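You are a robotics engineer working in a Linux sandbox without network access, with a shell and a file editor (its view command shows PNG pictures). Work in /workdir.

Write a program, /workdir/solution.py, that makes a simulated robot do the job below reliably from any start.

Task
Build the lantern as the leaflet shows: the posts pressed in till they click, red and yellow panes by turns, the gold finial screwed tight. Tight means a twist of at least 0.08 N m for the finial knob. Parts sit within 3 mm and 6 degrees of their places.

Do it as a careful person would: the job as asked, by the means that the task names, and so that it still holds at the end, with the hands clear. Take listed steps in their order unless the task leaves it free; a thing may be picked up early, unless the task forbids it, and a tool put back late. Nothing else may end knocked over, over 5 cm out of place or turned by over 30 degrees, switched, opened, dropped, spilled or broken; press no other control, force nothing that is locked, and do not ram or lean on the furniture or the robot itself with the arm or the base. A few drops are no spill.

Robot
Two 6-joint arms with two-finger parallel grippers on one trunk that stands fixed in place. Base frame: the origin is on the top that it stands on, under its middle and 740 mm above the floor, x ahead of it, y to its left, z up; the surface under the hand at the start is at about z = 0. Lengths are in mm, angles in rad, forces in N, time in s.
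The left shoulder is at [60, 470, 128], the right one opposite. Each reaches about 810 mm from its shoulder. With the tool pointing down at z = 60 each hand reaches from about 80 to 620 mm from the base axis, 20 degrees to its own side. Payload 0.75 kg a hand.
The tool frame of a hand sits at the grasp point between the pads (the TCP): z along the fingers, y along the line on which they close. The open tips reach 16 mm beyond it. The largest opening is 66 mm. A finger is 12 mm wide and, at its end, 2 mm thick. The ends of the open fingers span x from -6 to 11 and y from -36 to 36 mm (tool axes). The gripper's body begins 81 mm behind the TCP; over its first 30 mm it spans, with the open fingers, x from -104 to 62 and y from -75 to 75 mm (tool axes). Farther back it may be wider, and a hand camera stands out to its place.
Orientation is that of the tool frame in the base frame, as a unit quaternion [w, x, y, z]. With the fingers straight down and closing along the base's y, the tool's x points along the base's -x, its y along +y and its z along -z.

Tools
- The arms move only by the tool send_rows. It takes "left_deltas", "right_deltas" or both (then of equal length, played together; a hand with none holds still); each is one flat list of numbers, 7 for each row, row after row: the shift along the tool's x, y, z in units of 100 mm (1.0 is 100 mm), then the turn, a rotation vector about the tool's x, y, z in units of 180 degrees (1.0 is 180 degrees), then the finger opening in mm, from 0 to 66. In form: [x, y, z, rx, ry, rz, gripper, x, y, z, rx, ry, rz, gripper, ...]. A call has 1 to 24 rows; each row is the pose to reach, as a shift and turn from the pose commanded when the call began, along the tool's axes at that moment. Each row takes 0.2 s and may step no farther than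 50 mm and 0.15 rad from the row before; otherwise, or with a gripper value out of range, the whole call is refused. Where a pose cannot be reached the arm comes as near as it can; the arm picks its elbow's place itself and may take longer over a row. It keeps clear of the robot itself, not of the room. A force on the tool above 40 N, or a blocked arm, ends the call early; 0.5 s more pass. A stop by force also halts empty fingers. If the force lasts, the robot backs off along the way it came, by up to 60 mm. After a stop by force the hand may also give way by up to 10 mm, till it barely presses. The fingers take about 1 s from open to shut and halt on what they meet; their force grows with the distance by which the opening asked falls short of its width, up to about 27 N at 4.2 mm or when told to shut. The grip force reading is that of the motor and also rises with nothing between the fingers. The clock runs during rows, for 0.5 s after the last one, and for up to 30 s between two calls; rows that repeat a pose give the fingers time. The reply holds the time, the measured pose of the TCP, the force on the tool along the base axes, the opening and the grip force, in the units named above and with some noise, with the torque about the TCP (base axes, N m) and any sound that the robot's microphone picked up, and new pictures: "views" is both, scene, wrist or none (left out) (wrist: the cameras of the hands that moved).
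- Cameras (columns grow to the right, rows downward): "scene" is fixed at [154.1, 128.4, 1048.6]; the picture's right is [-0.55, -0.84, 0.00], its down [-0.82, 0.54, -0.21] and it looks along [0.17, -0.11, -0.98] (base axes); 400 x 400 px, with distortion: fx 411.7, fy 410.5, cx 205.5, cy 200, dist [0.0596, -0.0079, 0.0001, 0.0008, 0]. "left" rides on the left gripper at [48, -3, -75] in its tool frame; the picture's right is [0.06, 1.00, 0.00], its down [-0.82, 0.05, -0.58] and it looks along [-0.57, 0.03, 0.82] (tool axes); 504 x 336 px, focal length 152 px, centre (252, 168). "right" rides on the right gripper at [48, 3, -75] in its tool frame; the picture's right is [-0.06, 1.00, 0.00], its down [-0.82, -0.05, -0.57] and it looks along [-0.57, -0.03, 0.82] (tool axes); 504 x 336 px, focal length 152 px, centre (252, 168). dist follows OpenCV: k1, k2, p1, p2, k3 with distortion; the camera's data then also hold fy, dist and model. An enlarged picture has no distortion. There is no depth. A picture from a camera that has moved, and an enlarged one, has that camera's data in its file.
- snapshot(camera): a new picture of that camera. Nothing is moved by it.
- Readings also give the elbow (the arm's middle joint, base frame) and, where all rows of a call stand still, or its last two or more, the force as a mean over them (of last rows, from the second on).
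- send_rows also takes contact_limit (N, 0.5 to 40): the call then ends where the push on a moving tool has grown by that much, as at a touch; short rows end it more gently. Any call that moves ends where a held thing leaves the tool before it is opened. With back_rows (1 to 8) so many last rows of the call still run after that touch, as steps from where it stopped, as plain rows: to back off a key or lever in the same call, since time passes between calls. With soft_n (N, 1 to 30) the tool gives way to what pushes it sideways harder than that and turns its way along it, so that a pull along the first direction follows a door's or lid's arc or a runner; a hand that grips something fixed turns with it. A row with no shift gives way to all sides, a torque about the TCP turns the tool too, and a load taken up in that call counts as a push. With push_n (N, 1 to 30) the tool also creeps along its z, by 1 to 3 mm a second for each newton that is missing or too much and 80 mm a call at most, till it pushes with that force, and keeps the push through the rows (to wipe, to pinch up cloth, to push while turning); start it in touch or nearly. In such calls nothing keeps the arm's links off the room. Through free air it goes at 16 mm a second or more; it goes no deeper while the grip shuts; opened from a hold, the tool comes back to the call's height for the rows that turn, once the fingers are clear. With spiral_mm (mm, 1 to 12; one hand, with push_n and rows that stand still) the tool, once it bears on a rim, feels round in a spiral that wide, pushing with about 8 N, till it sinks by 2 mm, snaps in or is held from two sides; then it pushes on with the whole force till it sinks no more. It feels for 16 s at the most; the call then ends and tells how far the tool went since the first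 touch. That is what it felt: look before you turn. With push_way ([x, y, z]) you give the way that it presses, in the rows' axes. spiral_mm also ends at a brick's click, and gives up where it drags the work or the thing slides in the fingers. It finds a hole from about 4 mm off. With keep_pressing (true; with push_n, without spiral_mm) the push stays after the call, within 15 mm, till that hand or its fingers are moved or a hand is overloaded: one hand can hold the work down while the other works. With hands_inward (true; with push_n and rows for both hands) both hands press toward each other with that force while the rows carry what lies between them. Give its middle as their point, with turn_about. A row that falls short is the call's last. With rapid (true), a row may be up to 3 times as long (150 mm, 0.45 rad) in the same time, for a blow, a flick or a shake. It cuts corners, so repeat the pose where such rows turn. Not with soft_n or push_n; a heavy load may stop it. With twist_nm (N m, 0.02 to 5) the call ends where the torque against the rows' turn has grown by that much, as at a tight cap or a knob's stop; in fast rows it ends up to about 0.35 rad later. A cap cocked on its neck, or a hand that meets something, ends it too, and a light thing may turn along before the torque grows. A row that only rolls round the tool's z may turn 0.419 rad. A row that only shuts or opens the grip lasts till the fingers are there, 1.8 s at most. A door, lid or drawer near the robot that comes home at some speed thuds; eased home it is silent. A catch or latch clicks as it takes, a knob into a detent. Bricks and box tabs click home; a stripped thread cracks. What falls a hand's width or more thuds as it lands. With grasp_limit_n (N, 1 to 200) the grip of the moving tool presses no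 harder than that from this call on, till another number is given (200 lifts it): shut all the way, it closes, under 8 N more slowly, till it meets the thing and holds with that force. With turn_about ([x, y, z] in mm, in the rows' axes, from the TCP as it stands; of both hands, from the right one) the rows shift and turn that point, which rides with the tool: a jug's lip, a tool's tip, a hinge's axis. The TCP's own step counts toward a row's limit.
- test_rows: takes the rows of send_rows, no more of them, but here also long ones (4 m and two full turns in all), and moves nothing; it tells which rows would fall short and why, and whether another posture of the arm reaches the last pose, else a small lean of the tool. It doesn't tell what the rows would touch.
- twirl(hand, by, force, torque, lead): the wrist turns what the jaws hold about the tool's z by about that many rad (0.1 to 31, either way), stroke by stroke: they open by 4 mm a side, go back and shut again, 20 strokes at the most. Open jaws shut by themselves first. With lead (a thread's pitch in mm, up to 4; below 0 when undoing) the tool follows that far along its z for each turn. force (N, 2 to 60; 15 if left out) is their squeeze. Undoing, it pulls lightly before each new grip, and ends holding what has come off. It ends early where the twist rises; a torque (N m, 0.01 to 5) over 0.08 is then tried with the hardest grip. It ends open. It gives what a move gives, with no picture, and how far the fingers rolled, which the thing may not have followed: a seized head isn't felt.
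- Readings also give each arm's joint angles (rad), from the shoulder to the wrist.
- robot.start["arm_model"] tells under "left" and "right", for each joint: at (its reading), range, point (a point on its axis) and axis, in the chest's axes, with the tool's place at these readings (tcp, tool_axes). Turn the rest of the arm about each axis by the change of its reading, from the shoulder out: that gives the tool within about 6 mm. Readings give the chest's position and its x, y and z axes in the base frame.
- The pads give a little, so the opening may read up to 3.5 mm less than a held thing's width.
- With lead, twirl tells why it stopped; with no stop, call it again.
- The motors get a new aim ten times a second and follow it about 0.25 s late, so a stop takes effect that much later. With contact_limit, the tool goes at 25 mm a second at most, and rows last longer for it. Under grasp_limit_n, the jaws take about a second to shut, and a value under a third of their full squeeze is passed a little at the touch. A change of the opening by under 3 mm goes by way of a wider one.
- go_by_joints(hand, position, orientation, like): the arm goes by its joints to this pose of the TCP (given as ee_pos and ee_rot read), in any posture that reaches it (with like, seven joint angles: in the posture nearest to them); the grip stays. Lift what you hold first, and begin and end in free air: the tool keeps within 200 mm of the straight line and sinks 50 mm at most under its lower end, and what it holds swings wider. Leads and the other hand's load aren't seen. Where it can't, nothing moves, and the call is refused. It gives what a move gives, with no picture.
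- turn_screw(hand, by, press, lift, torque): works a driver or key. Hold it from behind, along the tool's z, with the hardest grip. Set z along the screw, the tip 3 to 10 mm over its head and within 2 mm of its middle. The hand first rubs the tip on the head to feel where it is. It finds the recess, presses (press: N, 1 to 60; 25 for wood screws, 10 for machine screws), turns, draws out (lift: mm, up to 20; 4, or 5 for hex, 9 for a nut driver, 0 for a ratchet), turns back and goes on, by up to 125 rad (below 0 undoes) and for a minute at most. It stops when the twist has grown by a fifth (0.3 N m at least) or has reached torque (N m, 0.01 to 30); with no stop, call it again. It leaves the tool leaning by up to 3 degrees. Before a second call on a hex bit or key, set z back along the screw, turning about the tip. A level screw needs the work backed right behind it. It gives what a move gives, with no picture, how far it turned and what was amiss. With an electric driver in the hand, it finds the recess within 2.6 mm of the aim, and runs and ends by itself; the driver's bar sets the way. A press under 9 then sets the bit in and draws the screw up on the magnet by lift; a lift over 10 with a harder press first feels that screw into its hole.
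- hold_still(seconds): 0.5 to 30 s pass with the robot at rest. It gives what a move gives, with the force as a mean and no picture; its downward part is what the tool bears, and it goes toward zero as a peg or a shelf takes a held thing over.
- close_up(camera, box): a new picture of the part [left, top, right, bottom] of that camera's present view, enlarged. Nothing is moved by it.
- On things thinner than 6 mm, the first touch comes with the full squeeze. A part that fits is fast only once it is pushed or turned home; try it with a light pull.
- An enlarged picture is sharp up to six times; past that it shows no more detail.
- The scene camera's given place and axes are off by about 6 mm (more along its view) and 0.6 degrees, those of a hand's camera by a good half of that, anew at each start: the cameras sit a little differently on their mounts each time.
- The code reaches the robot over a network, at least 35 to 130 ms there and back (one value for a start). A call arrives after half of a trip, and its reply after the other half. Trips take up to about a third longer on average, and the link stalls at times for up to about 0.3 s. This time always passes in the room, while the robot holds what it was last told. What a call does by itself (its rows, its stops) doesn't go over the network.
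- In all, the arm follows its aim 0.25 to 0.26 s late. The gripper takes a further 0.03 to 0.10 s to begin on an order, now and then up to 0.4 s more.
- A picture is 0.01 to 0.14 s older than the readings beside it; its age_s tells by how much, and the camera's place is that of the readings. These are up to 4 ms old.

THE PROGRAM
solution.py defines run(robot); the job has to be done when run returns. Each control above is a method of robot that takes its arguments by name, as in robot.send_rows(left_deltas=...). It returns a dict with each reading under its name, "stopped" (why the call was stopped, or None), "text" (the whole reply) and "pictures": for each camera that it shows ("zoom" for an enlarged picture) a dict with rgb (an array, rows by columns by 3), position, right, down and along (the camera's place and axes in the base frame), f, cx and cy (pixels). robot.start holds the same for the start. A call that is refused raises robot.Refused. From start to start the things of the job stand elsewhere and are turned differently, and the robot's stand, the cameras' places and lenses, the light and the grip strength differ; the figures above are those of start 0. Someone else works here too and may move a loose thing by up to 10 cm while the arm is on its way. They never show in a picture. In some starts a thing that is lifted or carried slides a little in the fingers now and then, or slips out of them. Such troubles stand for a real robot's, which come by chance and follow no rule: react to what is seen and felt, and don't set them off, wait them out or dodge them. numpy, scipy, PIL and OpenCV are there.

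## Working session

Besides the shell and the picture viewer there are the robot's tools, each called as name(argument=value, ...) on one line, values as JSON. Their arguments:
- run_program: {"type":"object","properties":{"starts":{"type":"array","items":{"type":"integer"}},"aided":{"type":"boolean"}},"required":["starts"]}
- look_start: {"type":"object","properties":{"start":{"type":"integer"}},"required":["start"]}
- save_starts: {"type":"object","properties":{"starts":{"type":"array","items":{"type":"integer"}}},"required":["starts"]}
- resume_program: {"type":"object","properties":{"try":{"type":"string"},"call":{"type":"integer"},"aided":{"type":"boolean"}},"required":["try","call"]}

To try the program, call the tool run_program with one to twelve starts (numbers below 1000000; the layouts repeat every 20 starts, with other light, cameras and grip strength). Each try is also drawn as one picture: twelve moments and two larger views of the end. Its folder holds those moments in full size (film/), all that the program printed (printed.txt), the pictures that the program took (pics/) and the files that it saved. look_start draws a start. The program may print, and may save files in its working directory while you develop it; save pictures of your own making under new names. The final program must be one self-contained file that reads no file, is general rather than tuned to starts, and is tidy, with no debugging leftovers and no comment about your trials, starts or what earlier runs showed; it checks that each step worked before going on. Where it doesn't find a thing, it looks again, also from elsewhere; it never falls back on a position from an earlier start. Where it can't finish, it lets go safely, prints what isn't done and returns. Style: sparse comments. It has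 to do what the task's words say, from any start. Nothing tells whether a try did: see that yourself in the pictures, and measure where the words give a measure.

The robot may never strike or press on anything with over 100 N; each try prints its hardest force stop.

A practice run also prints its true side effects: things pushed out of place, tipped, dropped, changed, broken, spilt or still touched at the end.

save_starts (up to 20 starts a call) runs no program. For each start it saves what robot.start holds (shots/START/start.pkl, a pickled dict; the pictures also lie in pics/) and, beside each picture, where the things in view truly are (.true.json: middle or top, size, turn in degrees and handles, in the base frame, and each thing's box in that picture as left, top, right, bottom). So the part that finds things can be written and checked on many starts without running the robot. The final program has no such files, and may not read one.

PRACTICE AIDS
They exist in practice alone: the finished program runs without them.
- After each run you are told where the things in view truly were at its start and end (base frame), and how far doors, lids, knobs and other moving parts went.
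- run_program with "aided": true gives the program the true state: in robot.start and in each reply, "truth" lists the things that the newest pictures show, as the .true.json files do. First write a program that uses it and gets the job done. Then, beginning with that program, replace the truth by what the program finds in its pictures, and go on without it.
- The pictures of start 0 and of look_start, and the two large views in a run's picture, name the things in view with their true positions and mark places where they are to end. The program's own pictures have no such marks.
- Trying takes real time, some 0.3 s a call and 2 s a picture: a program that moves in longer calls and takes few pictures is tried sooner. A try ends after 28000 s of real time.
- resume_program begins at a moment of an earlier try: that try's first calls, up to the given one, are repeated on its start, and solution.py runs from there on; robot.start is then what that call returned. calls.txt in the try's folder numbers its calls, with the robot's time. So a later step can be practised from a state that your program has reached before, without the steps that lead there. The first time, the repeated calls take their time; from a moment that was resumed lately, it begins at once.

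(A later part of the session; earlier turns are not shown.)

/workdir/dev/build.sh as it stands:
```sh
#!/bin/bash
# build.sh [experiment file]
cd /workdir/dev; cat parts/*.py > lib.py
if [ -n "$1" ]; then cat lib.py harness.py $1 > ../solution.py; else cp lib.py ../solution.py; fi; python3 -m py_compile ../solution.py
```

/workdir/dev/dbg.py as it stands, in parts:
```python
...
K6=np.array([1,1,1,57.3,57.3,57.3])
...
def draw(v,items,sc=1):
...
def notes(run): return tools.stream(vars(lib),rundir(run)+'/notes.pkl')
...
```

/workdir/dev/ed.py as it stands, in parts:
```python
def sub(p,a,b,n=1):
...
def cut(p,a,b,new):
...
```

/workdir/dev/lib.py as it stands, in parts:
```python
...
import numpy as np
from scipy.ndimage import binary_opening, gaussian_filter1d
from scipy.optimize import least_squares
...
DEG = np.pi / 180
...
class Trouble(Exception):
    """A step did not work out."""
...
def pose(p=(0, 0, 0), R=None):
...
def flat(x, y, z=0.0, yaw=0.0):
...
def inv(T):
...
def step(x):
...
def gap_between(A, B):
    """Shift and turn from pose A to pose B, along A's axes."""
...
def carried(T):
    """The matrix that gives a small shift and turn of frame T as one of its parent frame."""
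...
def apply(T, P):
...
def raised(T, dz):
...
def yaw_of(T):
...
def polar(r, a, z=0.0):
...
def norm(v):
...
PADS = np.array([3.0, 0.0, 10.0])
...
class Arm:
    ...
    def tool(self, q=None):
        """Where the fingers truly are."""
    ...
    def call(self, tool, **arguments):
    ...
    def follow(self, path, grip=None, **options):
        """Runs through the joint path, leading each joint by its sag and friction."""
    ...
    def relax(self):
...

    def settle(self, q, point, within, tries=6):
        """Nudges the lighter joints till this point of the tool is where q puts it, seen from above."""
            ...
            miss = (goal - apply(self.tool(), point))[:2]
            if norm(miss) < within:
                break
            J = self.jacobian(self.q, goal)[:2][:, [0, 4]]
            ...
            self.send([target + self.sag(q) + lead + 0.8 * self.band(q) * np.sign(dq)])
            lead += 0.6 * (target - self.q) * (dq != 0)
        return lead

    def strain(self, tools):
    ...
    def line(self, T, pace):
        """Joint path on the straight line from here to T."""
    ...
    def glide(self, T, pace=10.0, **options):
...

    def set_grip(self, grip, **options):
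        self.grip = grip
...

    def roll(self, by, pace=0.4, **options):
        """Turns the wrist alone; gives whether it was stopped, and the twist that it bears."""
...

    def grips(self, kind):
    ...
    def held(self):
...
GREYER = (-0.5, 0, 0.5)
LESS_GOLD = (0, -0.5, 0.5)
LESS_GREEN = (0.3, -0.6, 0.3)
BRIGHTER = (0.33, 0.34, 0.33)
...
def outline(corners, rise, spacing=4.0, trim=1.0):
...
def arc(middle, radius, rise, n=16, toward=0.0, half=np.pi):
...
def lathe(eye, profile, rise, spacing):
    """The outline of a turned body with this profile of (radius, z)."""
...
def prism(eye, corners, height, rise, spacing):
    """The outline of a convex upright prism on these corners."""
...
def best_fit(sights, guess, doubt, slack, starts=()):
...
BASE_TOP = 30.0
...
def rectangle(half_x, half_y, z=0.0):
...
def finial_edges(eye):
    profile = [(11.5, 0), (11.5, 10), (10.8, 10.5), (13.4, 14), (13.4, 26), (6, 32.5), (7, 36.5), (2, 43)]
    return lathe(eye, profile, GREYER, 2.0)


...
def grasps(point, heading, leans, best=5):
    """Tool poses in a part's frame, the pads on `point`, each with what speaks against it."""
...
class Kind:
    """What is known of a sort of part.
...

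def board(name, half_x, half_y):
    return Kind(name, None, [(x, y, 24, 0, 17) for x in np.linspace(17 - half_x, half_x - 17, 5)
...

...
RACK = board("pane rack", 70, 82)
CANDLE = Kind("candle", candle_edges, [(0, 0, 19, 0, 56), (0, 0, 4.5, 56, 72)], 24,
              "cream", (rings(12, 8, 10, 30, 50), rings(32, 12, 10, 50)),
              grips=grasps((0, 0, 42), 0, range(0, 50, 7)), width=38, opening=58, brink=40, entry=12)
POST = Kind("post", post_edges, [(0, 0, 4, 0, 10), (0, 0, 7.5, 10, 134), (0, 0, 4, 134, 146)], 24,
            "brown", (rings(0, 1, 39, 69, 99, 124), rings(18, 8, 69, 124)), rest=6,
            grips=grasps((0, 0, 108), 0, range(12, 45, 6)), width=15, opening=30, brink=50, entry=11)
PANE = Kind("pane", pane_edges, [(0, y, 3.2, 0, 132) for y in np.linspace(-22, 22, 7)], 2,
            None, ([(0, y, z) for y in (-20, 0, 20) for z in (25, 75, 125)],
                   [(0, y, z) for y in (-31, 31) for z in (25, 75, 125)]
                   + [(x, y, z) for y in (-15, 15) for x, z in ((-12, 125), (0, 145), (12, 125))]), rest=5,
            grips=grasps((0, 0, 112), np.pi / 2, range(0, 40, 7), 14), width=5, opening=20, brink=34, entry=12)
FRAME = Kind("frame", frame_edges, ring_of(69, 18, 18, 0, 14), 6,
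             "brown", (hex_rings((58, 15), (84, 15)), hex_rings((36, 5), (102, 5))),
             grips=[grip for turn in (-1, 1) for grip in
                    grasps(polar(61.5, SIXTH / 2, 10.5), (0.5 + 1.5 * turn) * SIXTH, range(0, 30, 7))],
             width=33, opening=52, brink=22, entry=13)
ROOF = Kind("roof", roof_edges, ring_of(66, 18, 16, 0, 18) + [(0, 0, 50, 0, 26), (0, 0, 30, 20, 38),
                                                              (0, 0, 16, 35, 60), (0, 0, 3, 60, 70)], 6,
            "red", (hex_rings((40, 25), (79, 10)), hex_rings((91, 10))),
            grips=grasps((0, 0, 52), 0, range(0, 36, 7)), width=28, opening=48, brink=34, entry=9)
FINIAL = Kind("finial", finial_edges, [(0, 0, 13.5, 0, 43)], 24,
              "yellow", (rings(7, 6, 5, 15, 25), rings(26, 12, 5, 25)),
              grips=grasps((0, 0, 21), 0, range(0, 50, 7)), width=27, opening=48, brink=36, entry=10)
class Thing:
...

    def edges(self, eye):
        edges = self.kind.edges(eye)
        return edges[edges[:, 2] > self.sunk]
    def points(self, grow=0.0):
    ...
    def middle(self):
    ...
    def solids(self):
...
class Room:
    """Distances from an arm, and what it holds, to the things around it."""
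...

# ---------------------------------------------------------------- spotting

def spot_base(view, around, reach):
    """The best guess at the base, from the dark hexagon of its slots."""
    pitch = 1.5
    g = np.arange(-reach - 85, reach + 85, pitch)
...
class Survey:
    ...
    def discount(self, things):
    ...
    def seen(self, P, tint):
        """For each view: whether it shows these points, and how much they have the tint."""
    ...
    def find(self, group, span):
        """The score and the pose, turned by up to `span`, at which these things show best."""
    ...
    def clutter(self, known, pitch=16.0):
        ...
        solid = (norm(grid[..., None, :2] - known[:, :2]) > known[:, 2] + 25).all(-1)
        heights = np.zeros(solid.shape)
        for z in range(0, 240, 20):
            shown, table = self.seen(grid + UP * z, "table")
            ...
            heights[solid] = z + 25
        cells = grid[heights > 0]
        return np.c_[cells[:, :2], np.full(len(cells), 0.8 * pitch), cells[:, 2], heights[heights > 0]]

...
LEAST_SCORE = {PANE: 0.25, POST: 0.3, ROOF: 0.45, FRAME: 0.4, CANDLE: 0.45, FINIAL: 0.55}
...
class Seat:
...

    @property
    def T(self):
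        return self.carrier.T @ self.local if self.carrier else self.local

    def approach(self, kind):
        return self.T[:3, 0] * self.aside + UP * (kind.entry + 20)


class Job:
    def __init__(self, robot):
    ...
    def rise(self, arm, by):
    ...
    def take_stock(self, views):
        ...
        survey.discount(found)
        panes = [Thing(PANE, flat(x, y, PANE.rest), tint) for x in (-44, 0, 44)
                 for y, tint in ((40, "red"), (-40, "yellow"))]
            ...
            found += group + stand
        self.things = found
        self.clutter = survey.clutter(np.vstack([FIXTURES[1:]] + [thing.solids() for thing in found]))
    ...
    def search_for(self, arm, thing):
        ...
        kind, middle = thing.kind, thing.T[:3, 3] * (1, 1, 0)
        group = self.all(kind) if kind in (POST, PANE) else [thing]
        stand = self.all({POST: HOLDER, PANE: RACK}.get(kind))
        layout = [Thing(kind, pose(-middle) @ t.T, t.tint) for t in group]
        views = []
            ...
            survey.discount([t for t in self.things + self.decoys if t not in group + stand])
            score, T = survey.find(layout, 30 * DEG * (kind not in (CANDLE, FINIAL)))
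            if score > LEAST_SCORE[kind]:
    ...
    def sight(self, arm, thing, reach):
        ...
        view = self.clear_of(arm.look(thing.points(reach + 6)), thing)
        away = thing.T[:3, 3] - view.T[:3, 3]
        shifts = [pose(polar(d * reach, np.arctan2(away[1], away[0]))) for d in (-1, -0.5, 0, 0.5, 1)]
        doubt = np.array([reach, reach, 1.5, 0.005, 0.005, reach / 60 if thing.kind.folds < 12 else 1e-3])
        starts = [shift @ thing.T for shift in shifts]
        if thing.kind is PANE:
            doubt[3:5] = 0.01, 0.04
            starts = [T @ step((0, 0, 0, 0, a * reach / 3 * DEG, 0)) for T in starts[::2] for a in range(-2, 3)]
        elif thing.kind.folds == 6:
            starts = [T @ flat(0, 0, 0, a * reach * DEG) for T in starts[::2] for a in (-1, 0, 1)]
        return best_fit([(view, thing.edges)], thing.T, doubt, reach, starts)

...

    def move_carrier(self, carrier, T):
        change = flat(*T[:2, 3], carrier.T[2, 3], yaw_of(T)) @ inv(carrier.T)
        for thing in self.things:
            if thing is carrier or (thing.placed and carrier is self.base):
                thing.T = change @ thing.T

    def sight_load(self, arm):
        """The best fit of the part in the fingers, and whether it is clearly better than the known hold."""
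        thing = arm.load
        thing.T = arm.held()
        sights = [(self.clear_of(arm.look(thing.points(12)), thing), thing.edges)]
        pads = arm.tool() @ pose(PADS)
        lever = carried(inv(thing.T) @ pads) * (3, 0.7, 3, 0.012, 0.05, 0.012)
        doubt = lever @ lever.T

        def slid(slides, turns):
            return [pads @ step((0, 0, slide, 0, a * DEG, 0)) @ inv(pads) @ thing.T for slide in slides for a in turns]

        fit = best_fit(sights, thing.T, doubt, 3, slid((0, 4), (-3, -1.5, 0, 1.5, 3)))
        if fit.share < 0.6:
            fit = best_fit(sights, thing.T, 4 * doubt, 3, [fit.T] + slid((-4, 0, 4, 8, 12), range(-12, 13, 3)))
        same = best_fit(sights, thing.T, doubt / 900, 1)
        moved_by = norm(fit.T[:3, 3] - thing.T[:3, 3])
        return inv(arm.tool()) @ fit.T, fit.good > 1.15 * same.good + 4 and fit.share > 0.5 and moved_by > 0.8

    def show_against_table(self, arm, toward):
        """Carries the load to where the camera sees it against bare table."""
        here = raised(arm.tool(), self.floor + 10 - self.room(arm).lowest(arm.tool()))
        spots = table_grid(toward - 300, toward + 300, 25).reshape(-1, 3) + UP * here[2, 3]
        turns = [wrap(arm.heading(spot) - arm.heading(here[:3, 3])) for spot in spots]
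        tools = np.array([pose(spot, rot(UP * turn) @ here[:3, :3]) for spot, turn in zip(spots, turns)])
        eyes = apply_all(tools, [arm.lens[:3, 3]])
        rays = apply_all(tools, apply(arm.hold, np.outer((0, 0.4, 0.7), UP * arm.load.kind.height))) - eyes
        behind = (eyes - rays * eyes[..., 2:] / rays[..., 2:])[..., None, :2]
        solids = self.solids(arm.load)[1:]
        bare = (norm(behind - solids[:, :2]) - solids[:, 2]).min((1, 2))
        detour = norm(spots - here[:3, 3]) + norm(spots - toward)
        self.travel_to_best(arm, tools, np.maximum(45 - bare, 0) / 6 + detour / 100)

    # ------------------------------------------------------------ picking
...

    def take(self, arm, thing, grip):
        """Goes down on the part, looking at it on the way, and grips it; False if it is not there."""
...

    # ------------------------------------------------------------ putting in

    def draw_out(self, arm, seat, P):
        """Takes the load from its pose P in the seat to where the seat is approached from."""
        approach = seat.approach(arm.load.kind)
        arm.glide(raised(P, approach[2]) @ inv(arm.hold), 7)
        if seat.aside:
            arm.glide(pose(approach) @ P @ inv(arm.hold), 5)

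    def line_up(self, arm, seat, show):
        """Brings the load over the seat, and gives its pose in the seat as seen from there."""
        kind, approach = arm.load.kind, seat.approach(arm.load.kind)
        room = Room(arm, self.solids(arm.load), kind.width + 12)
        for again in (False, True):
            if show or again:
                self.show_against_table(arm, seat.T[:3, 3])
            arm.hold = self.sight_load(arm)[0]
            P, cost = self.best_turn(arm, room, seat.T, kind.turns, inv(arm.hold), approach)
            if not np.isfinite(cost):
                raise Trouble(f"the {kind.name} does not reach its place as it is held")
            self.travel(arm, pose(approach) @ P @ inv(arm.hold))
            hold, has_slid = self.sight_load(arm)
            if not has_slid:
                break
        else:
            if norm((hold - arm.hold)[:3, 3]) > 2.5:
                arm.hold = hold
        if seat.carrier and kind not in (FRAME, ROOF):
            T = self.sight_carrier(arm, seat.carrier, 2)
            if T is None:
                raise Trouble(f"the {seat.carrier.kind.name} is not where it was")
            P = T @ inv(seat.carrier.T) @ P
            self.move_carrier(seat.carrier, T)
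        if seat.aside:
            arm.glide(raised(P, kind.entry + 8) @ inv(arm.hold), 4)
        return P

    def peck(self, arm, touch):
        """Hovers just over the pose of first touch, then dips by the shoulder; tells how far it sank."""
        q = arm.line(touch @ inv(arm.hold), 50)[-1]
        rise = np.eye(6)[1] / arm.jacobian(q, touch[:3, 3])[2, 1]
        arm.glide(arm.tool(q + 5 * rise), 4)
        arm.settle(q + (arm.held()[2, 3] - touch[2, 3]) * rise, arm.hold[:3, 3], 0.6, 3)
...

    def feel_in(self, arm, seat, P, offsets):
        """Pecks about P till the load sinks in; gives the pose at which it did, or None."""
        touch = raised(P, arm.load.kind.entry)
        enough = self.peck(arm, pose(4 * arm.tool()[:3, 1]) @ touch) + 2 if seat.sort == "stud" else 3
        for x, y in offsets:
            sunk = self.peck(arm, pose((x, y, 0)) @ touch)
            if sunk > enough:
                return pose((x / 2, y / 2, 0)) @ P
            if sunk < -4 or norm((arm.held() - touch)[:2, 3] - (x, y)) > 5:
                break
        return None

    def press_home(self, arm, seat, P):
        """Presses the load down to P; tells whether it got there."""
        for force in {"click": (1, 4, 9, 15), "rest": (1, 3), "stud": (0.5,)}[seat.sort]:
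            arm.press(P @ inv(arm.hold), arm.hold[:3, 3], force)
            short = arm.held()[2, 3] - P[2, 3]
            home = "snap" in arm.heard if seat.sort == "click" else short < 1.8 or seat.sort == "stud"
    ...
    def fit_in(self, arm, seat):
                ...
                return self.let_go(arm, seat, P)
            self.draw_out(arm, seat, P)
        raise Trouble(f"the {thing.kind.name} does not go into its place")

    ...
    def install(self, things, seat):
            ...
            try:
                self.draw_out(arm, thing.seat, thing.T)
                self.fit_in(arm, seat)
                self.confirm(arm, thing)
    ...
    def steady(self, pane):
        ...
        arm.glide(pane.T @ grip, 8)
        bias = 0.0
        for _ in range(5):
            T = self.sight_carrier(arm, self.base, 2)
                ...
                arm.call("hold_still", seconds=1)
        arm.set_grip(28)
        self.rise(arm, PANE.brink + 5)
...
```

```bash
cd /workdir/dev; cp -r parts parts_028; cat ed.py; cat > e1.py <<'E'
from ed import *
S,A,P,J,Hd,B='30_shapes','10_arm','50_spot','60_job','70_handle','80_build'
cut(S,'def board(name','CANDLE = Kind','''def board(name, half_x, half_y, sockets):
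    """A wooden stand with these edges of sockets in its top."""
    def edges(eye):
        return np.vstack([prism(eye, rectangle(half_x, half_y), 17, GREYER, 5), *sockets])

    return Kind(name, edges, [(x, y, 24, 0, 17) for x in np.linspace(17 - half_x, half_x - 17, 5)
                              for y in np.linspace(17 - half_y, half_y - 17, 5)], 2)


POST_SOCKETS = [(x, y) for x in (-26, 26) for y in (-52, 0, 52)]
PANE_SOCKETS = [(x, y) for x in (-45, 0, 45) for y in (-40, 40)]
BASE = Kind("base", base_edges, [(0, 0, 90, -BASE_TOP, 0)], 6, rest=BASE_TOP)
HOLDER = board("post holder", 47.4, 74.9, [arc((x, y, 17), 4.7, BRIGHTER, 12) for x, y in POST_SOCKETS])
RACK = board("pane rack", 64.9, 79.9,
             [outline(rectangle(3, 26.1, 17) + (x, y, 0), BRIGHTER, 5) for x, y in PANE_SOCKETS])
''')
sub(S,'grips=grasps((0, 0, 42), 0, range(0, 50, 7)), width=38, opening=58, brink=40','grips=grasps((0, 0, 32), 0, range(0, 50, 7)), width=38, opening=58, brink=50')
sub(S,'width=5, opening=20, brink=34','width=5, opening=30, brink=34')
sub(P,'''        heights = np.zeros(solid.shape)
        for z in range(0, 240, 20):''','''        heights = np.zeros(solid.shape)
        for z in range(0, 300, 20):''')
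sub(P,'''        cells = grid[heights > 0]
''','''        depth = pitch * maximum_filter1d(np.cumsum(heights > 0, axis=1), 7, axis=0)
        heights = np.minimum(heights, 70 + LEAFLET_SLOPE * depth)
        cells = grid[heights > 0]
''')
sub(P,'''# ---------------------------------------------------------------- spotting
''','''# ---------------------------------------------------------------- spotting

LEAFLET_SLOPE = 1.8

''')
sub('00_head','binary_opening, gaussian_filter1d','binary_opening, gaussian_filter1d, maximum_filter1d')
cut(J,'        panes = [Thing(PANE, flat(x, y, PANE.rest), tint)','        self.things = found','''        panes = [Thing(PANE, flat(x, y, PANE.rest), "red" if y > 0 else "yellow") for x, y in PANE_SOCKETS]
        posts = [Thing(POST, flat(x, y, POST.rest)) for x, y in POST_SOCKETS]
        for group, stand, span in ((panes, [Thing(RACK)], 180), (posts, [Thing(HOLDER)], 90),
                                   ([Thing(ROOF)], [], 30), ([Thing(FRAME)], [], 30),
                                   ([Thing(CANDLE)], [], 0), ([Thing(FINIAL)], [], 0)):
            score, T = survey.find(group, span * DEG)
            if score < LEAST_SCORE[group[0].kind]:
                return group[0].kind
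            for thing in group if stand else []:
                thing.seat = Seat(stand[0], thing.T)
            for thing in group + stand:
                thing.T = T @ thing.T
            survey.discount(group + stand)
            found += group + stand
''')
sub(J,'''        group = self.all(kind) if kind in (POST, PANE) else [thing]
        stand = self.all({POST: HOLDER, PANE: RACK}.get(kind))
''','''        stand = [thing.carrier] if thing.carrier else []
        group = [t for t in self.things if t is thing or t.carrier in stand]
        span = 30 * DEG if len(group) > 2 or kind in (FRAME, ROOF) else 0
''')
sub(J,'survey.find(layout, 30 * DEG * (kind not in (CANDLE, FINIAL)))','survey.find(layout, span)')
sub(S,'''    def edges(self, eye):
        edges = self.kind.edges(eye)''','''    @property
    def carrier(self):
        return self.seat and self.seat.carrier

    def rests_on(self, other):
        return self.carrier is not None and (self.carrier is other or self.carrier.rests_on(other))

    def edges(self, eye):
        edges = self.kind.edges(eye)''')
cut(Hd,'        if thing.kind is PANE:\n            doubt[3:5]','        return best_fit([(view, thing.edges)], thing.T, doubt, reach, starts)','''        if thing.kind.folds < 12:
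            starts = [T @ flat(0, 0, 0, a * reach * DEG) for T in starts[::2] for a in (-1, 0, 1)]
''')
cut(Hd,'    def move_carrier','    def show_against_table','''    def move_carrier(self, carrier, T):
        """Takes note that the carrier is seen at T; gives the change, tilt and height included."""
        level, back = flat(*T[:2, 3], carrier.T[2, 3], yaw_of(T)), inv(carrier.T)
        for thing in self.things:
            if thing.rests_on(carrier):
                thing.T = level @ back @ thing.T
        carrier.T = level
        return T @ back

    def sight_load(self, arm):
        """Sees how the part sits in the fingers."""
        thing = arm.load
        thing.T = arm.held()
        sights = [(self.clear_of(arm.look(thing.points(14)), thing), thing.edges)]
        pads = arm.tool() @ pose(PADS)
        lever = carried(inv(thing.T) @ pads) * (3, 0.7, 3, 0.012, 0.05, 0.012)

        def slid(turns):
            return [raised(pads @ step((0, 0, 0, 0, a * DEG, 0)) @ inv(pads) @ thing.T, -slide)
                    for slide in range(0, 16, 4) for a in turns]

        fit = best_fit(sights, thing.T, lever @ lever.T, 3, slid((-2, 0, 2)))
        if fit.share < 0.6:
            fit = best_fit(sights, thing.T, 4 * lever @ lever.T, 3, [fit.T] + slid(range(-18, 19, 3)))
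        if fit.share > 0.35:
            arm.hold = inv(arm.tool()) @ fit.T

    def sight_slide(self, arm):
        """Sees whether the part has slid down in the fingers; a busy background does not mislead this."""
        thing = arm.load
        thing.T = arm.held()
        sights = [(self.clear_of(arm.look(thing.points(16)), thing), thing.edges)]
        same, fit = (best_fit(sights, thing.T, (0.1, 0.1, slide, 1e-3, 1e-3, 1e-3), 2,
                              [raised(thing.T, -dz) for dz in np.arange(2.5, 2 * slide, 2.5)])
                     for slide in (0.05, 8))
        if fit.share > 0.5 and fit.good > 1.06 * same.good + 2:
            arm.hold = inv(arm.tool()) @ raised(thing.T, (fit.T - thing.T)[2, 3])

''')
cut(Hd,'    def take(self','    # ------------------------------------------------------------ putting in','''    def locate(self, arm, thing, reach):
        """Where to grip the part, as seen from here, or None. A pane is taken upright, as its slot runs."""
        if thing.kind is PANE:
            before, T = thing.T, self.sight_carrier(arm, thing.carrier, reach)
            return None if T is None else self.move_carrier(thing.carrier, T) @ before
        fit = self.sight(arm, thing, reach)
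        if fit.share < 0.5 or fit.good < 15:
            return None
        thing.T = fit.T
        return fit.T

    def take(self, arm, thing, grip):
        """Goes down on the part, looking at it on the way, grips it and lifts it; False if that fails."""
        kind = thing.kind
        self.travel(arm, raised(thing.T @ grip, kind.brink + 20), kind.opening)
        for reach, height in ((6, kind.brink), (2.5, 0)):
            P = self.locate(arm, thing, reach)
            if P is None:
                return False
            path = arm.line(raised(P @ grip, height), 10)
            arm.follow(path, **({} if height else {"contact_limit": 25}))
        arm.settle(path[-1], PADS, 0.9, 4)
        arm.set_grip(0, grasp_limit_n=200)
        if not arm.grips(kind):
            return False
        between_pads = gap_between(arm.tool(), P @ grip) * (1, 0, 1, 0, 1, 0)
        arm.load, arm.hold, thing.sunk = thing, step(between_pads) @ inv(grip), -np.inf
        thing.T = P = flat(*P[:3, 3], yaw_of(P))
        thing.seat = thing.seat or Seat(None, P)
        if not self.draw_out(arm, thing.seat, P):
            arm.load, thing.T = None, P
        return arm.load is thing

    def fetch(self, things, seat):
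        """Picks up one of these like parts, so that it can be put into the seat; gives the arm."""
        for attempt in range(6):
            _, arm, thing, T, grip = self.plan(things, seat)
            if arm is None:
                raise Trouble(f"no arm can bring the {things[0].kind.name} to its place")
            thing.T = T
            try:
                if self.take(arm, thing, grip):
                    return arm
            except Trouble:
                self.recover(arm, thing)
                continue
            arm.set_grip(thing.kind.opening)
            self.rise(arm, 50)
            if attempt == 2 and thing.kind in (CANDLE, FINIAL):
                self.decoys.append(Thing(thing.kind, thing.T))
            self.search_for(arm, thing)
        raise Trouble(f"cannot get hold of the {things[0].kind.name}")

''')
cut(Hd,'    def draw_out','    def peck','''    def draw_out(self, arm, seat, P):
        """Takes the load from its pose P in the seat to where the seat is approached from.

        If a light carrier clings to the load, both are set down again, and the answer is False.
        """
        approach, start = seat.approach(arm.load.kind), arm.tool()
        over = raised(P, approach[2]) @ inv(arm.hold)
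        arm.glide(over, 7)
        if seat.carrier and seat.carrier.kind in (RACK, HOLDER, ROOF) and self.has_risen(arm, seat.carrier):
            arm.glide(start, 4)
            if arm.tool()[2, 3] < start[2, 3] + 3:
                return False
            arm.glide(over, 7)
        if seat.aside:
            arm.glide(pose(approach) @ P @ inv(arm.hold), 5)
        return True

    def has_risen(self, arm, thing):
        fit = self.sight(arm, thing, 6)
        return fit.seen > 30 and (fit.share < 0.45 or fit.T[2, 3] > thing.T[2, 3] + 12)

    def line_up(self, arm, seat, show):
        """Brings the load over the seat, and gives its pose in the seat as seen from there."""
        kind, approach = arm.load.kind, seat.approach(arm.load.kind)
        if show:
            self.show_against_table(arm, seat.T[:3, 3])
        self.sight_load(arm)
        room = Room(arm, self.solids(arm.load), kind.width + 12)
        P, cost = self.best_turn(arm, room, seat.T, kind.turns, inv(arm.hold), approach)
        if not np.isfinite(cost):
            raise Trouble(f"the {kind.name} does not reach its place as it is held")
        self.travel(arm, pose(approach) @ P @ inv(arm.hold))
        if seat.carrier and kind not in (FRAME, ROOF):
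            T = self.sight_carrier(arm, seat.carrier, 2)
            if T is None:
                raise Trouble(f"the {seat.carrier.kind.name} is not where it was")
            P = self.move_carrier(seat.carrier, T) @ P
        self.sight_slide(arm)
        if seat.aside:
            arm.glide(raised(P, kind.entry + 8) @ inv(arm.hold), 4)
        return P

''')
cut(Hd,'    def feel_in','    def press_home','''    def feel_in(self, arm, seat, P, offsets):
        """Pecks about P till the load sinks in; gives the pose at which it did, or None.

        A stud takes the finial only a little way, so its top is felt first, well off the middle.
        """
        touch, stud = raised(P, arm.load.kind.entry), seat.sort == "stud"
        rim = self.peck(arm, pose(6.5 * arm.tool()[:3, 1]) @ touch) if stud else 1
        for x, y in offsets:
            sunk = self.peck(arm, pose((x, y, 0)) @ touch)
            if sunk > rim + 2:
                return pose((x / 2, y / 2, 0)) @ P
            if sunk < -6 or norm((arm.held() - touch)[:2, 3] - (x, y)) > 5:
                break
            rim = min(rim, sunk) if stud else rim
        return None

''')
sub(Hd,'''            self.draw_out(arm, seat, P)
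        raise''','''            if not self.draw_out(arm, seat, P):
                return self.let_go(arm, seat, P)
        raise''')
sub(Hd,'''                self.draw_out(arm, thing.seat, thing.T)
                self.fit_in(arm, seat)''','''                self.fit_in(arm, seat)''')
cut(B,'        bias = 0.0\n','        arm.set_grip(28)','''        aim = stood = 0.0
        for attempt in range(8):
            before, T = pane.T, self.sight_carrier(arm, self.base, 2)
            if T is None:
                break
            place = self.move_carrier(self.base, T) @ before
            off = self.sight_seated(arm, pane)
            if off is None or abs(off[0]) < 1.2:
                break
            side = np.sign(off[0])
            aim = np.clip(side * min(side * aim, side * stood - (0.7 if attempt else 0.2)), -1.5, 1.5)
            arm.settle(arm.line(place @ pose((aim, 0, 0)) @ grip, 50)[-1], PADS, 0.35, across=place[:2, 0])
            arm.relax()
            stood = apply(inv(place) @ arm.tool(), PADS)[0]
            arm.set_grip(*[6.2] * 6, *[22] * 5)
''')
sub(A,'def settle(self, q, point, within, tries=6):','def settle(self, q, point, within, tries=6, across=None):')
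sub(A,'''            if norm(miss) < within:
''','''            if across is not None:
                miss = across * (across @ miss)
            if norm(miss) < within:
''')
sub(A,'''            lead += 0.6 * (target - self.q) * (dq != 0)
        return lead
''','''            lead += 0.6 * (target - self.q) * (dq != 0)
''')
cut(A,'    def set_grip','    def roll','''    def set_grip(self, *grips, **options):
        self.grip = grips[-1]
        rows = [value for grip in grips for value in (0, 0, 0, 0, 0, 0, grip)]
        self.call("send_rows", **{self.hand + "_deltas": rows}, **options)

''')
E
python3 e1.py && ./build.sh && cat > q7.py <<'E'
from dbg import *
D=tools.undump(vars(lib),open('/tmp/stands.pkl','rb'))
class A:
    def look(s,p): return s.v
out={}
for s,n,k,v,T,others,got in D[::2]:
    kind,sk=(PANE,RACK) if k=='pane' else (POST,HOLDER)
    j=Job.__new__(Job); st=Thing(sk,T); j.things=[st]+[Thing(kind,t) for t in others]; a=A(); a.v=v
    f=j.sight(a,st,6); st2=Thing(sk,raised(f.T,-32)); j.things[0]=st2; g=j.sight(a,st2,6)
    d=gap_between(T,f.T)*K6
    out.setdefault(k,[]).append((f.share,f.seen,*d[[0,1,2,5]],g.share,g.T[2,3]-st2.T[2,3],s,n))
for k,o in out.items():
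    o=np.array(o); print(k,len(o)); print(np.percentile(o[:,:8],[0,5,25,50,75,95,100],axis=0)); print('low',o[o[:,0]<.65]); print('missed',((o[:,6]>.45)&(o[:,7]<12)).sum())
E
python3 q7.py
```

```text
def sub(p,a,b,n=1):
    p='/workdir/dev/parts/'+p; s=open(p).read(); assert a in s,(p,a); open(p,'w').write(s.replace(a,b,n))
def cut(p,a,b,new):
    p='/workdir/dev/parts/'+p; s=open(p).read(); i=s.index(a); j=s.index(b,i) if b else len(s); open(p,'w').write(s[:i]+new+s[j:])Traceback (most recent call last):
  File "/workdir/dev/e1.py", line 3, in <module>
    cut(S,'def board(name','CANDLE = Kind','''def board(name, half_x, half_y, sockets):
    ~~~^^^^^^^^^^^^^^^^^^^^^^^^^^^^^^^^^^^^^^^^^^^^^^^^^^^^^^^^^^^^^^^^^^^^^^^^^^^^^^^^
        """A wooden stand with these edges of sockets in its top."""
        ^^^^^^^^^^^^^^^^^^^^^^^^^^^^^^^^^^^^^^^^^^^^^^^^^^^^^^^^^^^^
    ...<12 lines>...
                 [outline(rectangle(3, 26.1, 17) + (x, y, 0), BRIGHTER, 5) for x, y in PANE_SOCKETS])
                 ^^^^^^^^^^^^^^^^^^^^^^^^^^^^^^^^^^^^^^^^^^^^^^^^^^^^^^^^^^^^^^^^^^^^^^^^^^^^^^^^^^^^
    ''')
    ^^^^
  File "/workdir/dev/ed.py", line 4, in cut
    p='/workdir/dev/parts/'+p; s=open(p).read(); i=s.index(a); j=s.index(b,i) if b else len(s); open(p,'w').write(s[:i]+new+s[j:])
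                                 ~~~~^^^
FileNotFoundError: [Errno 2] No such file or directory: '/workdir/dev/parts/30_shapes'
python3.13: can't open file '/workdir/dev/q7.py': [Errno 2] No such file or directory
```

```bash
cd /workdir/dev; sed -i "s#parts/'+p;#parts/'+p.replace('.py','')+'.py';#" ed.py; python3 e1.py && ./build.sh; cat > q7.py <<'E'
from dbg import *
D=tools.undump(vars(lib),open('/tmp/stands.pkl','rb'))
class A:
    def look(s,p): return s.v
out={}
for s,n,k,v,T,others,got in D[::2]:
    kind,sk=(PANE,RACK) if k=='pane' else (POST,HOLDER)
    j=Job.__new__(Job); st=Thing(sk,T); j.things=[st]+[Thing(kind,t) for t in others]; a=A(); a.v=v
    f=j.sight(a,st,6); st2=Thing(sk,raised(f.T,-32)); j.things[0]=st2; g=j.sight(a,st2,6)
    d=gap_between(T,f.T)*K6
    out.setdefault(k,[]).append((f.share,f.seen,*d[[0,1,2,5]],g.share,g.T[2,3]-st2.T[2,3],s,n))
for k,o in out.items():
    o=np.array(o); print(k,len(o)); print(np.percentile(o[:,:8],[0,5,25,50,75,95,100],axis=0)); print('low',o[o[:,0]<.65]); print('missed',((o[:,6]>.45)&(o[:,7]<12)).sum())
E
python3 q7.py
```

```text
post 72
[[ 0.68 10.   -4.11 -2.86 -3.2  -1.61  0.03 -0.1 ]
 [ 0.85 22.   -2.22 -2.11 -1.82 -1.5   0.1  -0.05]
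 [ 0.98 27.75 -0.76 -0.99 -1.18 -0.8   0.21  0.06]
 [ 1.   39.    0.09 -0.24 -0.43 -0.02  0.29  0.17]
 [ 1.   56.    0.9   1.99  0.02  0.47  0.44  0.28]
 [ 1.   65.35  2.45  4.49  1.48  1.    0.61  0.46]
 [ 1.   86.    3.14  6.91  2.22  1.05  0.72  0.57]]
low []
missed 17
pane 60
[[  0.04  26.    -5.84  -1.26  -1.59  -1.52   0.13  -0.37]
 [  0.85  30.    -5.11  -0.9   -1.14  -0.07   0.15  -0.17]
 [  0.96  59.75  -0.18  -0.37  -0.61   0.36   0.21  -0.02]
 [  0.99  66.     0.41   0.05  -0.15   0.86   0.28   0.2 ]
 [  1.    98.25   0.9    0.37   0.21   1.26   0.32   0.42]
 [  1.   178.1    1.36   1.21   1.41   1.79   0.55   0.84]
 [  1.   193.     1.6    1.48   1.5    4.43   0.59   1.37]]
low [[  0.04  92.    -5.52   0.04   0.09   4.43   0.13   0.04  17.   365.  ]]
missed 7
```

```bash
cd /workdir/dev; cat > e2.py <<'E'
from ed import *
S,A,P,J,Hd,B='30_shapes','10_arm','50_spot','60_job','70_handle','80_build'
cut(Hd,'        if thing.kind is PANE:\n            before, T','        fit = self.sight(arm, thing, reach)\n        if fit.share < 0.5','''        if thing.carrier:
            before, T = thing.T, self.sight_carrier(arm, thing.carrier, reach)
            if T is None:
                return None
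            change = self.move_carrier(thing.carrier, T)
            if thing.kind is PANE:
                return change @ before
''')
cut(Hd,'        away = thing.T[:3, 3] - view.T[:3, 3]','        return best_fit([(view, thing.edges)], thing.T, doubt, reach, starts)','''        away = thing.T[:3, 3] - view.T[:3, 3]
        heading = np.arctan2(away[1], away[0])
        doubt = np.array([reach, reach, 1.5, 0.005, 0.005, reach / 60 if thing.kind.folds < 12 else 1e-3])
        if thing.kind.folds < 12:
            starts = [pose(polar(reach * (k < 4), heading + k * np.pi / 2)) @ thing.T @ flat(0, 0, 0, a * reach * DEG)
                      for k in range(5) for a in (-1, 0, 1)]
        else:
            starts = [pose(polar(d * reach, heading)) @ thing.T for d in (-1, -0.5, 0.5, 1)]
''')
sub(Hd,'''        fit = self.sight(arm, thing, 6)
        return fit.seen > 30 and (fit.share < 0.45 or fit.T[2, 3] > thing.T[2, 3] + 12)''','''        fit = self.sight(arm, thing, 3)
        return fit.seen > 30 and fit.share < 0.5''')
E
python3 e2.py; ./build.sh; sed -i 's/g=j.sight(a,st2,6)/g=j.sight(a,st2,3)/; s/(o\[:,6\]>.45)&(o\[:,7\]<12)/o[:,6]>.5/' q7.py; python3 q7.py; cat > q8.py <<'E'
from dbg import *
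import lib
ims=[]
for run in ('028_start2','028_start1','028_start0','028_start15','028_start13','028_start17','025_start4','025_start12'):
    N=[n for n in notes(run) if n[1]=='fit' and 'finial' in n[2]]; seen=set()
    for n in N:
        if n[0] in seen or n[0]>698 and run=='028_start2': continue
        seen.add(n[0]); out=[]
        for rise in (GREYER,LESS_GOLD,(-.2,-.3,.5)):
            def sh(e):
                E=finial_edges(e); E[:,9:]=rise; return E
            f=best_fit([(n[3],sh)],n[5],(3,3,2,.02,.02,.001),3,[raised(n[5],-4)])
            out.append('%.2f %s'%(f.share,(f.T-n[5])[:3,3].round(1)))
        print(run[2:],n[0],n[2][:10],*out,sep=' | ')
E
python3 q8.py | head -40
```

```text
post 72
[[ 0.68 10.   -4.11 -2.86 -3.2  -1.61  0.   -0.28]
 [ 0.85 22.   -2.22 -2.11 -1.82 -1.5   0.   -0.04]
 [ 0.98 27.75 -0.76 -0.99 -1.18 -0.8   0.13  0.04]
 [ 1.   39.    0.09 -0.24 -0.43 -0.02  0.2   0.18]
 [ 1.   56.    0.9   1.99  0.02  0.47  0.25  0.31]
 [ 1.   65.8   2.45  4.49  1.49  1.    0.44  0.58]
 [ 1.   86.    3.14  6.91  2.21  1.05  0.49  0.62]]
low []
missed 0
pane 60
[[  0.11  26.    -5.84  -1.26  -1.59  -1.52   0.14  -0.16]
 [  0.84  30.    -5.11  -0.9   -1.14  -0.07   0.15  -0.12]
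 [  0.96  59.75  -0.18  -0.37  -0.65   0.36   0.19   0.07]
 [  0.99  67.5    0.41   0.07  -0.14   0.86   0.23   0.22]
 [  1.    99.25   0.9    0.47   0.22   1.26   0.32   0.46]
 [  1.   178.1    1.36   1.25   1.41   1.79   0.53   1.02]
 [  1.   193.     1.6    4.2    1.5   11.47   0.59   1.11]]
low [[  0.11 117.    -5.79   4.2    0.23  11.47   0.14   0.12  17.   365.  ]]
missed 5
8_start2 | 643 | sight fini | 0.79 [-0.2  0.7 -0.7] | 0.76 [-0.3  0.9 -0.2] | 0.81 [-0.2  0.8 -0.4]
8_start2 | 645 | sight fini | 0.79 [-0.7 -0.1 -0.4] | 0.71 [-0.7 -0.  -0.2] | 0.78 [-0.7 -0.1 -0.3]
8_start2 | 651 | sight_load | 0.83 [ 0.2 -0.8  0.5] | 0.69 [ 0.2 -0.8  0.5] | 0.76 [ 0.2 -0.8  0.5]
8_start2 | 654 | sight_load | 0.74 [ 2.3 -3.2 -1. ] | 0.61 [ 0.1 -0.2 -0. ] | 0.65 [-0.  -0.2 -0. ]
8_start2 | 657 | sight_load | 0.79 [-0.2  0.2  0.3] | 0.58 [ 0.1 -0.  -0.2] | 0.71 [-0.2  0.2  0.3]
8_start2 | 660 | sight_load | 0.70 [ 2.4 -3.2 -1.2] | 0.64 [ 0.3 -0.5 -0.5] | 0.65 [ 0.  -0.6 -0.5]
8_start1 | 629 | sight fini | 0.73 [-1.2  2.5 -0.3] | 0.76 [-1.3  2.4  0. ] | 0.75 [-1.2  2.4 -0.1]
8_start1 | 631 | sight fini | 0.73 [ 0.1  0.3 -0.1] | 0.76 [-0.1  0.   0.5] | 0.73 [0.  0.2 0.1]
8_start1 | 637 | sight_load | 0.79 [-0.1 -0.7 -0. ] | 0.68 [-0.1 -0.6 -0.2] | 0.74 [-0.1 -0.7 -0.1]
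8_start1 | 640 | sight_load | 0.69 [ 2.   2.9 -2.2] | 0.66 [ 0.2  0.1 -0.1] | 0.68 [ 0.7 -0.  -0.4]
8_start1 | 643 | sight_load | 0.90 [-0.  -0.   0.1] | 0.74 [-0.1 -0.1  0.1] | 0.78 [-0.1 -0.   0.1]
8_start1 | 646 | sight_load | 0.66 [ 2.   2.9 -2.1] | 0.64 [ 0.2  0.1 -0.1] | 0.61 [ 0.3  0.1 -0.2]
8_start0 | 590 | sight fini | 0.85 [-0.8 -1.5 -0.4] | 0.85 [-0.8 -1.6 -0.2] | 0.85 [-0.8 -1.6 -0.3]
8_start0 | 592 | sight fini | 0.64 [-0.2  0.1 -0.5] | 0.64 [-0.2  0.  -0.4] | 0.66 [-0.2  0.1 -0.5]
8_start0 | 598 | sight_load | 0.83 [-0.1 -0.7  0.4] | 0.76 [-0.1 -0.7  0.2] | 0.83 [-0.1 -0.7  0.4]
8_start0 | 601 | sight_load | 0.44 [-0.1  0.  -0. ] | 0.50 [ 0.   0.  -0.2] | 0.56 [-0.  -0.  -0.1]
8_start15 | 766 | sight fini | 0.75 [ 0.5 -3.2 -0.5] | 0.71 [ 0.3 -3.2 -0.3] | 0.76 [ 0.3 -3.2 -0.3]
8_start15 | 768 | sight fini | 0.67 [ 0.  -0.3 -0.9] | 0.69 [-0.2 -0.1 -0.5] | 0.68 [-0.1 -0.2 -0.6]
8_start15 | 774 | sight_load | 0.67 [-0.3  0.4  0.3] | 0.61 [-0.5  0.7  0.6] | 0.63 [-0.9  1.   1.1]
8_start15 | 777 | sight_load | 0.73 [ 0.1 -0.3 -0.3] | 0.56 [ 0.1 -0.3 -0.3] | 0.63 [ 0.1 -0.4 -0.3]
8_start13 | 675 | sight fini | 0.82 [ 0.3 -0.5 -0.2] | 0.76 [ 0.2 -0.6  0.2] | 0.82 [ 0.2 -0.6  0. ]
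8_start13 | 677 | sight fini | 0.71 [-0.   0.3 -1.1] | 0.62 [-0.2  0.1 -0.5] | 0.71 [-0.1  0.2 -0.7]
8_start13 | 686 | sight_load | 0.88 [-0.  -0.1  1.6] | 0.83 [ 0.  -0.1  1.4] | 0.88 [-0.  -0.1  1.6]
8_start13 | 689 | sight_load | 0.48 [ 0.1 -0.2  0.2] | 0.51 [ 0.3 -0.7  0.4] | 0.58 [ 0.5 -0.7  0.3]
8_start17 | 722 | sight fini | 0.77 [0.5 0.2 0.3] | 0.74 [0.5 0.1 0.6] | 0.77 [0.5 0.2 0.4]
8_start17 | 724 | sight fini | 0.68 [-0.   0.1 -0.3] | 0.62 [-0. -0.  0.] | 0.66 [-0.   0.  -0.2]
8_start17 | 730 | sight_load | 0.84 [ 0.1 -0.6  0.2] | 0.69 [ 0.1 -0.5 -0.1] | 0.75 [ 0.1 -0.6  0. ]
8_start17 | 733 | sight_load | 0.41 [-0.  -0.3  0.4] | 0.50 [-0.7 -0.1  0.3] | 0.44 [-0.8  0.1  0.2]
5_start4 | 524 | sight fini | 0.78 [0.4 0.1 0.3] | 0.79 [0.2 0.3 0.8] | 0.78 [0.3 0.2 0.6]
5_start4 | 526 | sight fini | 0.72 [ 0.4 -0.  -0.3] | 0.71 [0.2 0.1 0.1] | 0.71 [ 0.3  0.  -0.1]
5_start4 | 532 | measure_ho | 0.72 [-0.   0.5 -0.2] | 0.61 [-0.   0.5 -0.2] | 0.66 [-0.   0.5 -0.2]
5_start4 | 535 | measure_ho | 0.54 [ 0.8 -0.5 -0.2] | 0.60 [ 0. -0. -0.] | 0.60 [ 0.1 -0.  -0.1]
5_start12 | 560 | sight fini | 0.75 [-0.8 -0.5 -0.1] | 0.73 [-0.9 -0.5  0.1] | 0.72 [-0.8 -0.5  0.1]
5_start12 | 562 | sight fini | 0.71 [-0.   0.2 -0.5] | 0.69 [-0.1  0.2 -0.4] | 0.69 [-0.1  0.2 -0.4]
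5_start12 | 568 | measure_ho | 0.82 [ 0.7  0.7 -0.1] | 0.79 [0.6 0.6 0.4] | 0.87 [0.5 0.6 0.6]
5_start12 | 571 | measure_ho | 0.46 [-0.3  0.2 -0.4] | 0.54 [ 0.   0.7 -0.8] | 0.43 [-0.1  0.1 -0.1]
```

```bash
cd /workdir/dev; cat > e3.py <<'E'
from ed import *
S,A,P,J,Hd,B='30_shapes','10_arm','50_spot','60_job','70_handle','80_build'
sub('20_vision','LESS_GREEN =','LESS_BRASS = (-0.2, -0.3, 0.5)\nLESS_GREEN =')
sub(S,'return lathe(eye, profile, GREYER, 2.0)','return lathe(eye, profile, LESS_BRASS, 2.0)')
E
python3 e3.py; ./build.sh; grep -a "find pane" ../runs/028_start17/trace.txt; grep -a -A3 "install pane" ../runs/028_start17/trace.txt | grep -a "fit sight pane" | cut -c1-150; cat > q9.py <<'E'
from dbg import *
D=tools.undump(vars(lib),open('/tmp/stands.pkl','rb'))
class A:
    def look(s,p): return s.v
ims=[]
for s,n,k,v,T,others,got in D:
    if s==17 and k=='pane' and n<370:
        j=Job.__new__(Job); st=Thing(RACK,T); j.things=[st]+[Thing(PANE,t) for t in others]; a=A(); a.v=v
        for r in (6,9,16):
            f=j.sight(a,st,r); print(n,r,round(f.share,2),gap_between(T,f.T)*K6)
        ims.append(draw(j.clear_of(v,st),[(st.edges,f.T)]))
mont(ims[-3:],3)
E
python3 q9.py
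```

```text
[95 152s] find pane 0.44 [ 431.97 -311.03] -2
[376 611s] find pane 0.49 [ 303.62 -246.94] 15
[272 442s]   fit sight pane slack 6 moved [ 0.42  1.63 -1.07] [0.59 1.3  0.04] share 0.86 good 98 at [ 389.46 -268.26    3.93]
[274 445s]   fit sight pane slack 2.5 moved [-1.01  0.35 -0.08] [0.12 0.32 0.58] share 0.99 good 129 at [ 388.44 -267.91    3.85]
[297 487s]   fit sight pane slack 6 moved [ 0.31 -0.11 -0.4 ] [0.03 0.16 0.4 ] share 0.92 good 61 at [238.36 -73.02  17.6 ]
[299 489s]   fit sight pane slack 2.5 moved [ 0.43 -0.36 -0.1 ] [ 0.05 -0.18 -0.31] share 0.94 good 60 at [238.8  -73.38  17.49]
[330 539s]   fit sight pane slack 6 moved [-1.41 -1.11 -0.22] [-0.46 -0.26  3.36] share 0.67 good 87 at [ 385.53 -350.97    4.78]
[332 541s]   fit sight pane slack 2.5 moved [-0.18  0.04  0.86] [0.3  0.31 0.68] share 0.67 good 87 at [ 385.36 -350.93    5.64]
[365 595s]   fit sight pane slack 6 moved [-1.18  7.84  0.36] [-0.16 -0.58  3.11] share 0.06 good 8 at [ 431.84 -263.2     5.36]
[402 653s]   fit sight pane slack 6 moved [-6.72  0.05 -0.35] [-0.52  3.74 -2.94] share 0.89 good 102 at [ 315.57 -324.68    4.65]
[404 656s]   fit sight pane slack 2.5 moved [-1.04  0.15  0.09] [0.4  0.34 1.15] share 0.75 good 98 at [ 314.53 -324.54    4.74]
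[429 692s]   fit sight pane slack 6 moved [-3.45 -2.26  0.17] [-0.86  3.64 -1.74] share 0.71 good 81 at [ 342.95 -238.93    5.17]
[431 694s]   fit sight pane slack 2.5 moved [ 0.17 -0.91  0.34] [-0.32 -0.07 -0.75] share 0.72 good 94 at [ 343.12 -239.84    5.51]
[457 737s]   fit sight pane slack 6 moved [-5.59 -1.55 -0.19] [-0.71  3.76 -2.89] share 0.85 good 97 at [ 359.48 -316.01    4.81]
[459 739s]   fit sight pane slack 2.5 moved [-0.41  0.01  0.29] [0.34 0.2  0.98] share 0.85 good 111 at [ 359.07 -316.      5.09]
272 6 0.96 [ 1.33  0.84 -0.23 -0.   -0.    0.59]
272 9 0.96 [ 1.33  0.84 -0.23 -0.   -0.    0.59]
272 16 0.96 [ 1.33  0.84 -0.24 -0.   -0.    0.59]
274 6 1.0 [1.08 0.67 0.01 0.   0.   0.63]
274 9 0.92 [1.07 0.47 0.46 0.03 0.01 0.57]
274 16 1.0 [1.08 0.68 0.   0.   0.   0.63]
330 6 0.97 [ 0.7   1.5  -0.36 -0.   -0.08  0.52]
330 9 0.99 [ 0.69  1.48 -0.35 -0.01 -0.08  0.51]
330 16 0.99 [ 0.69  1.48 -0.34 -0.01 -0.08  0.51]
332 6 1.0 [ 0.94  1.08  0.15  0.01 -0.01  0.68]
332 9 1.0 [ 0.94  1.1   0.14  0.01 -0.01  0.68]
332 16 1.0 [ 0.94  1.1   0.14  0.01 -0.01  0.68]
365 6 0.11 [-5.79  4.2   0.23  0.01  0.   11.47]
365 9 0.16 [-3.52 -0.    0.18  0.01  0.01 13.63]
365 16 0.16 [-3.54  0.01  0.16  0.01  0.01 13.64]
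```

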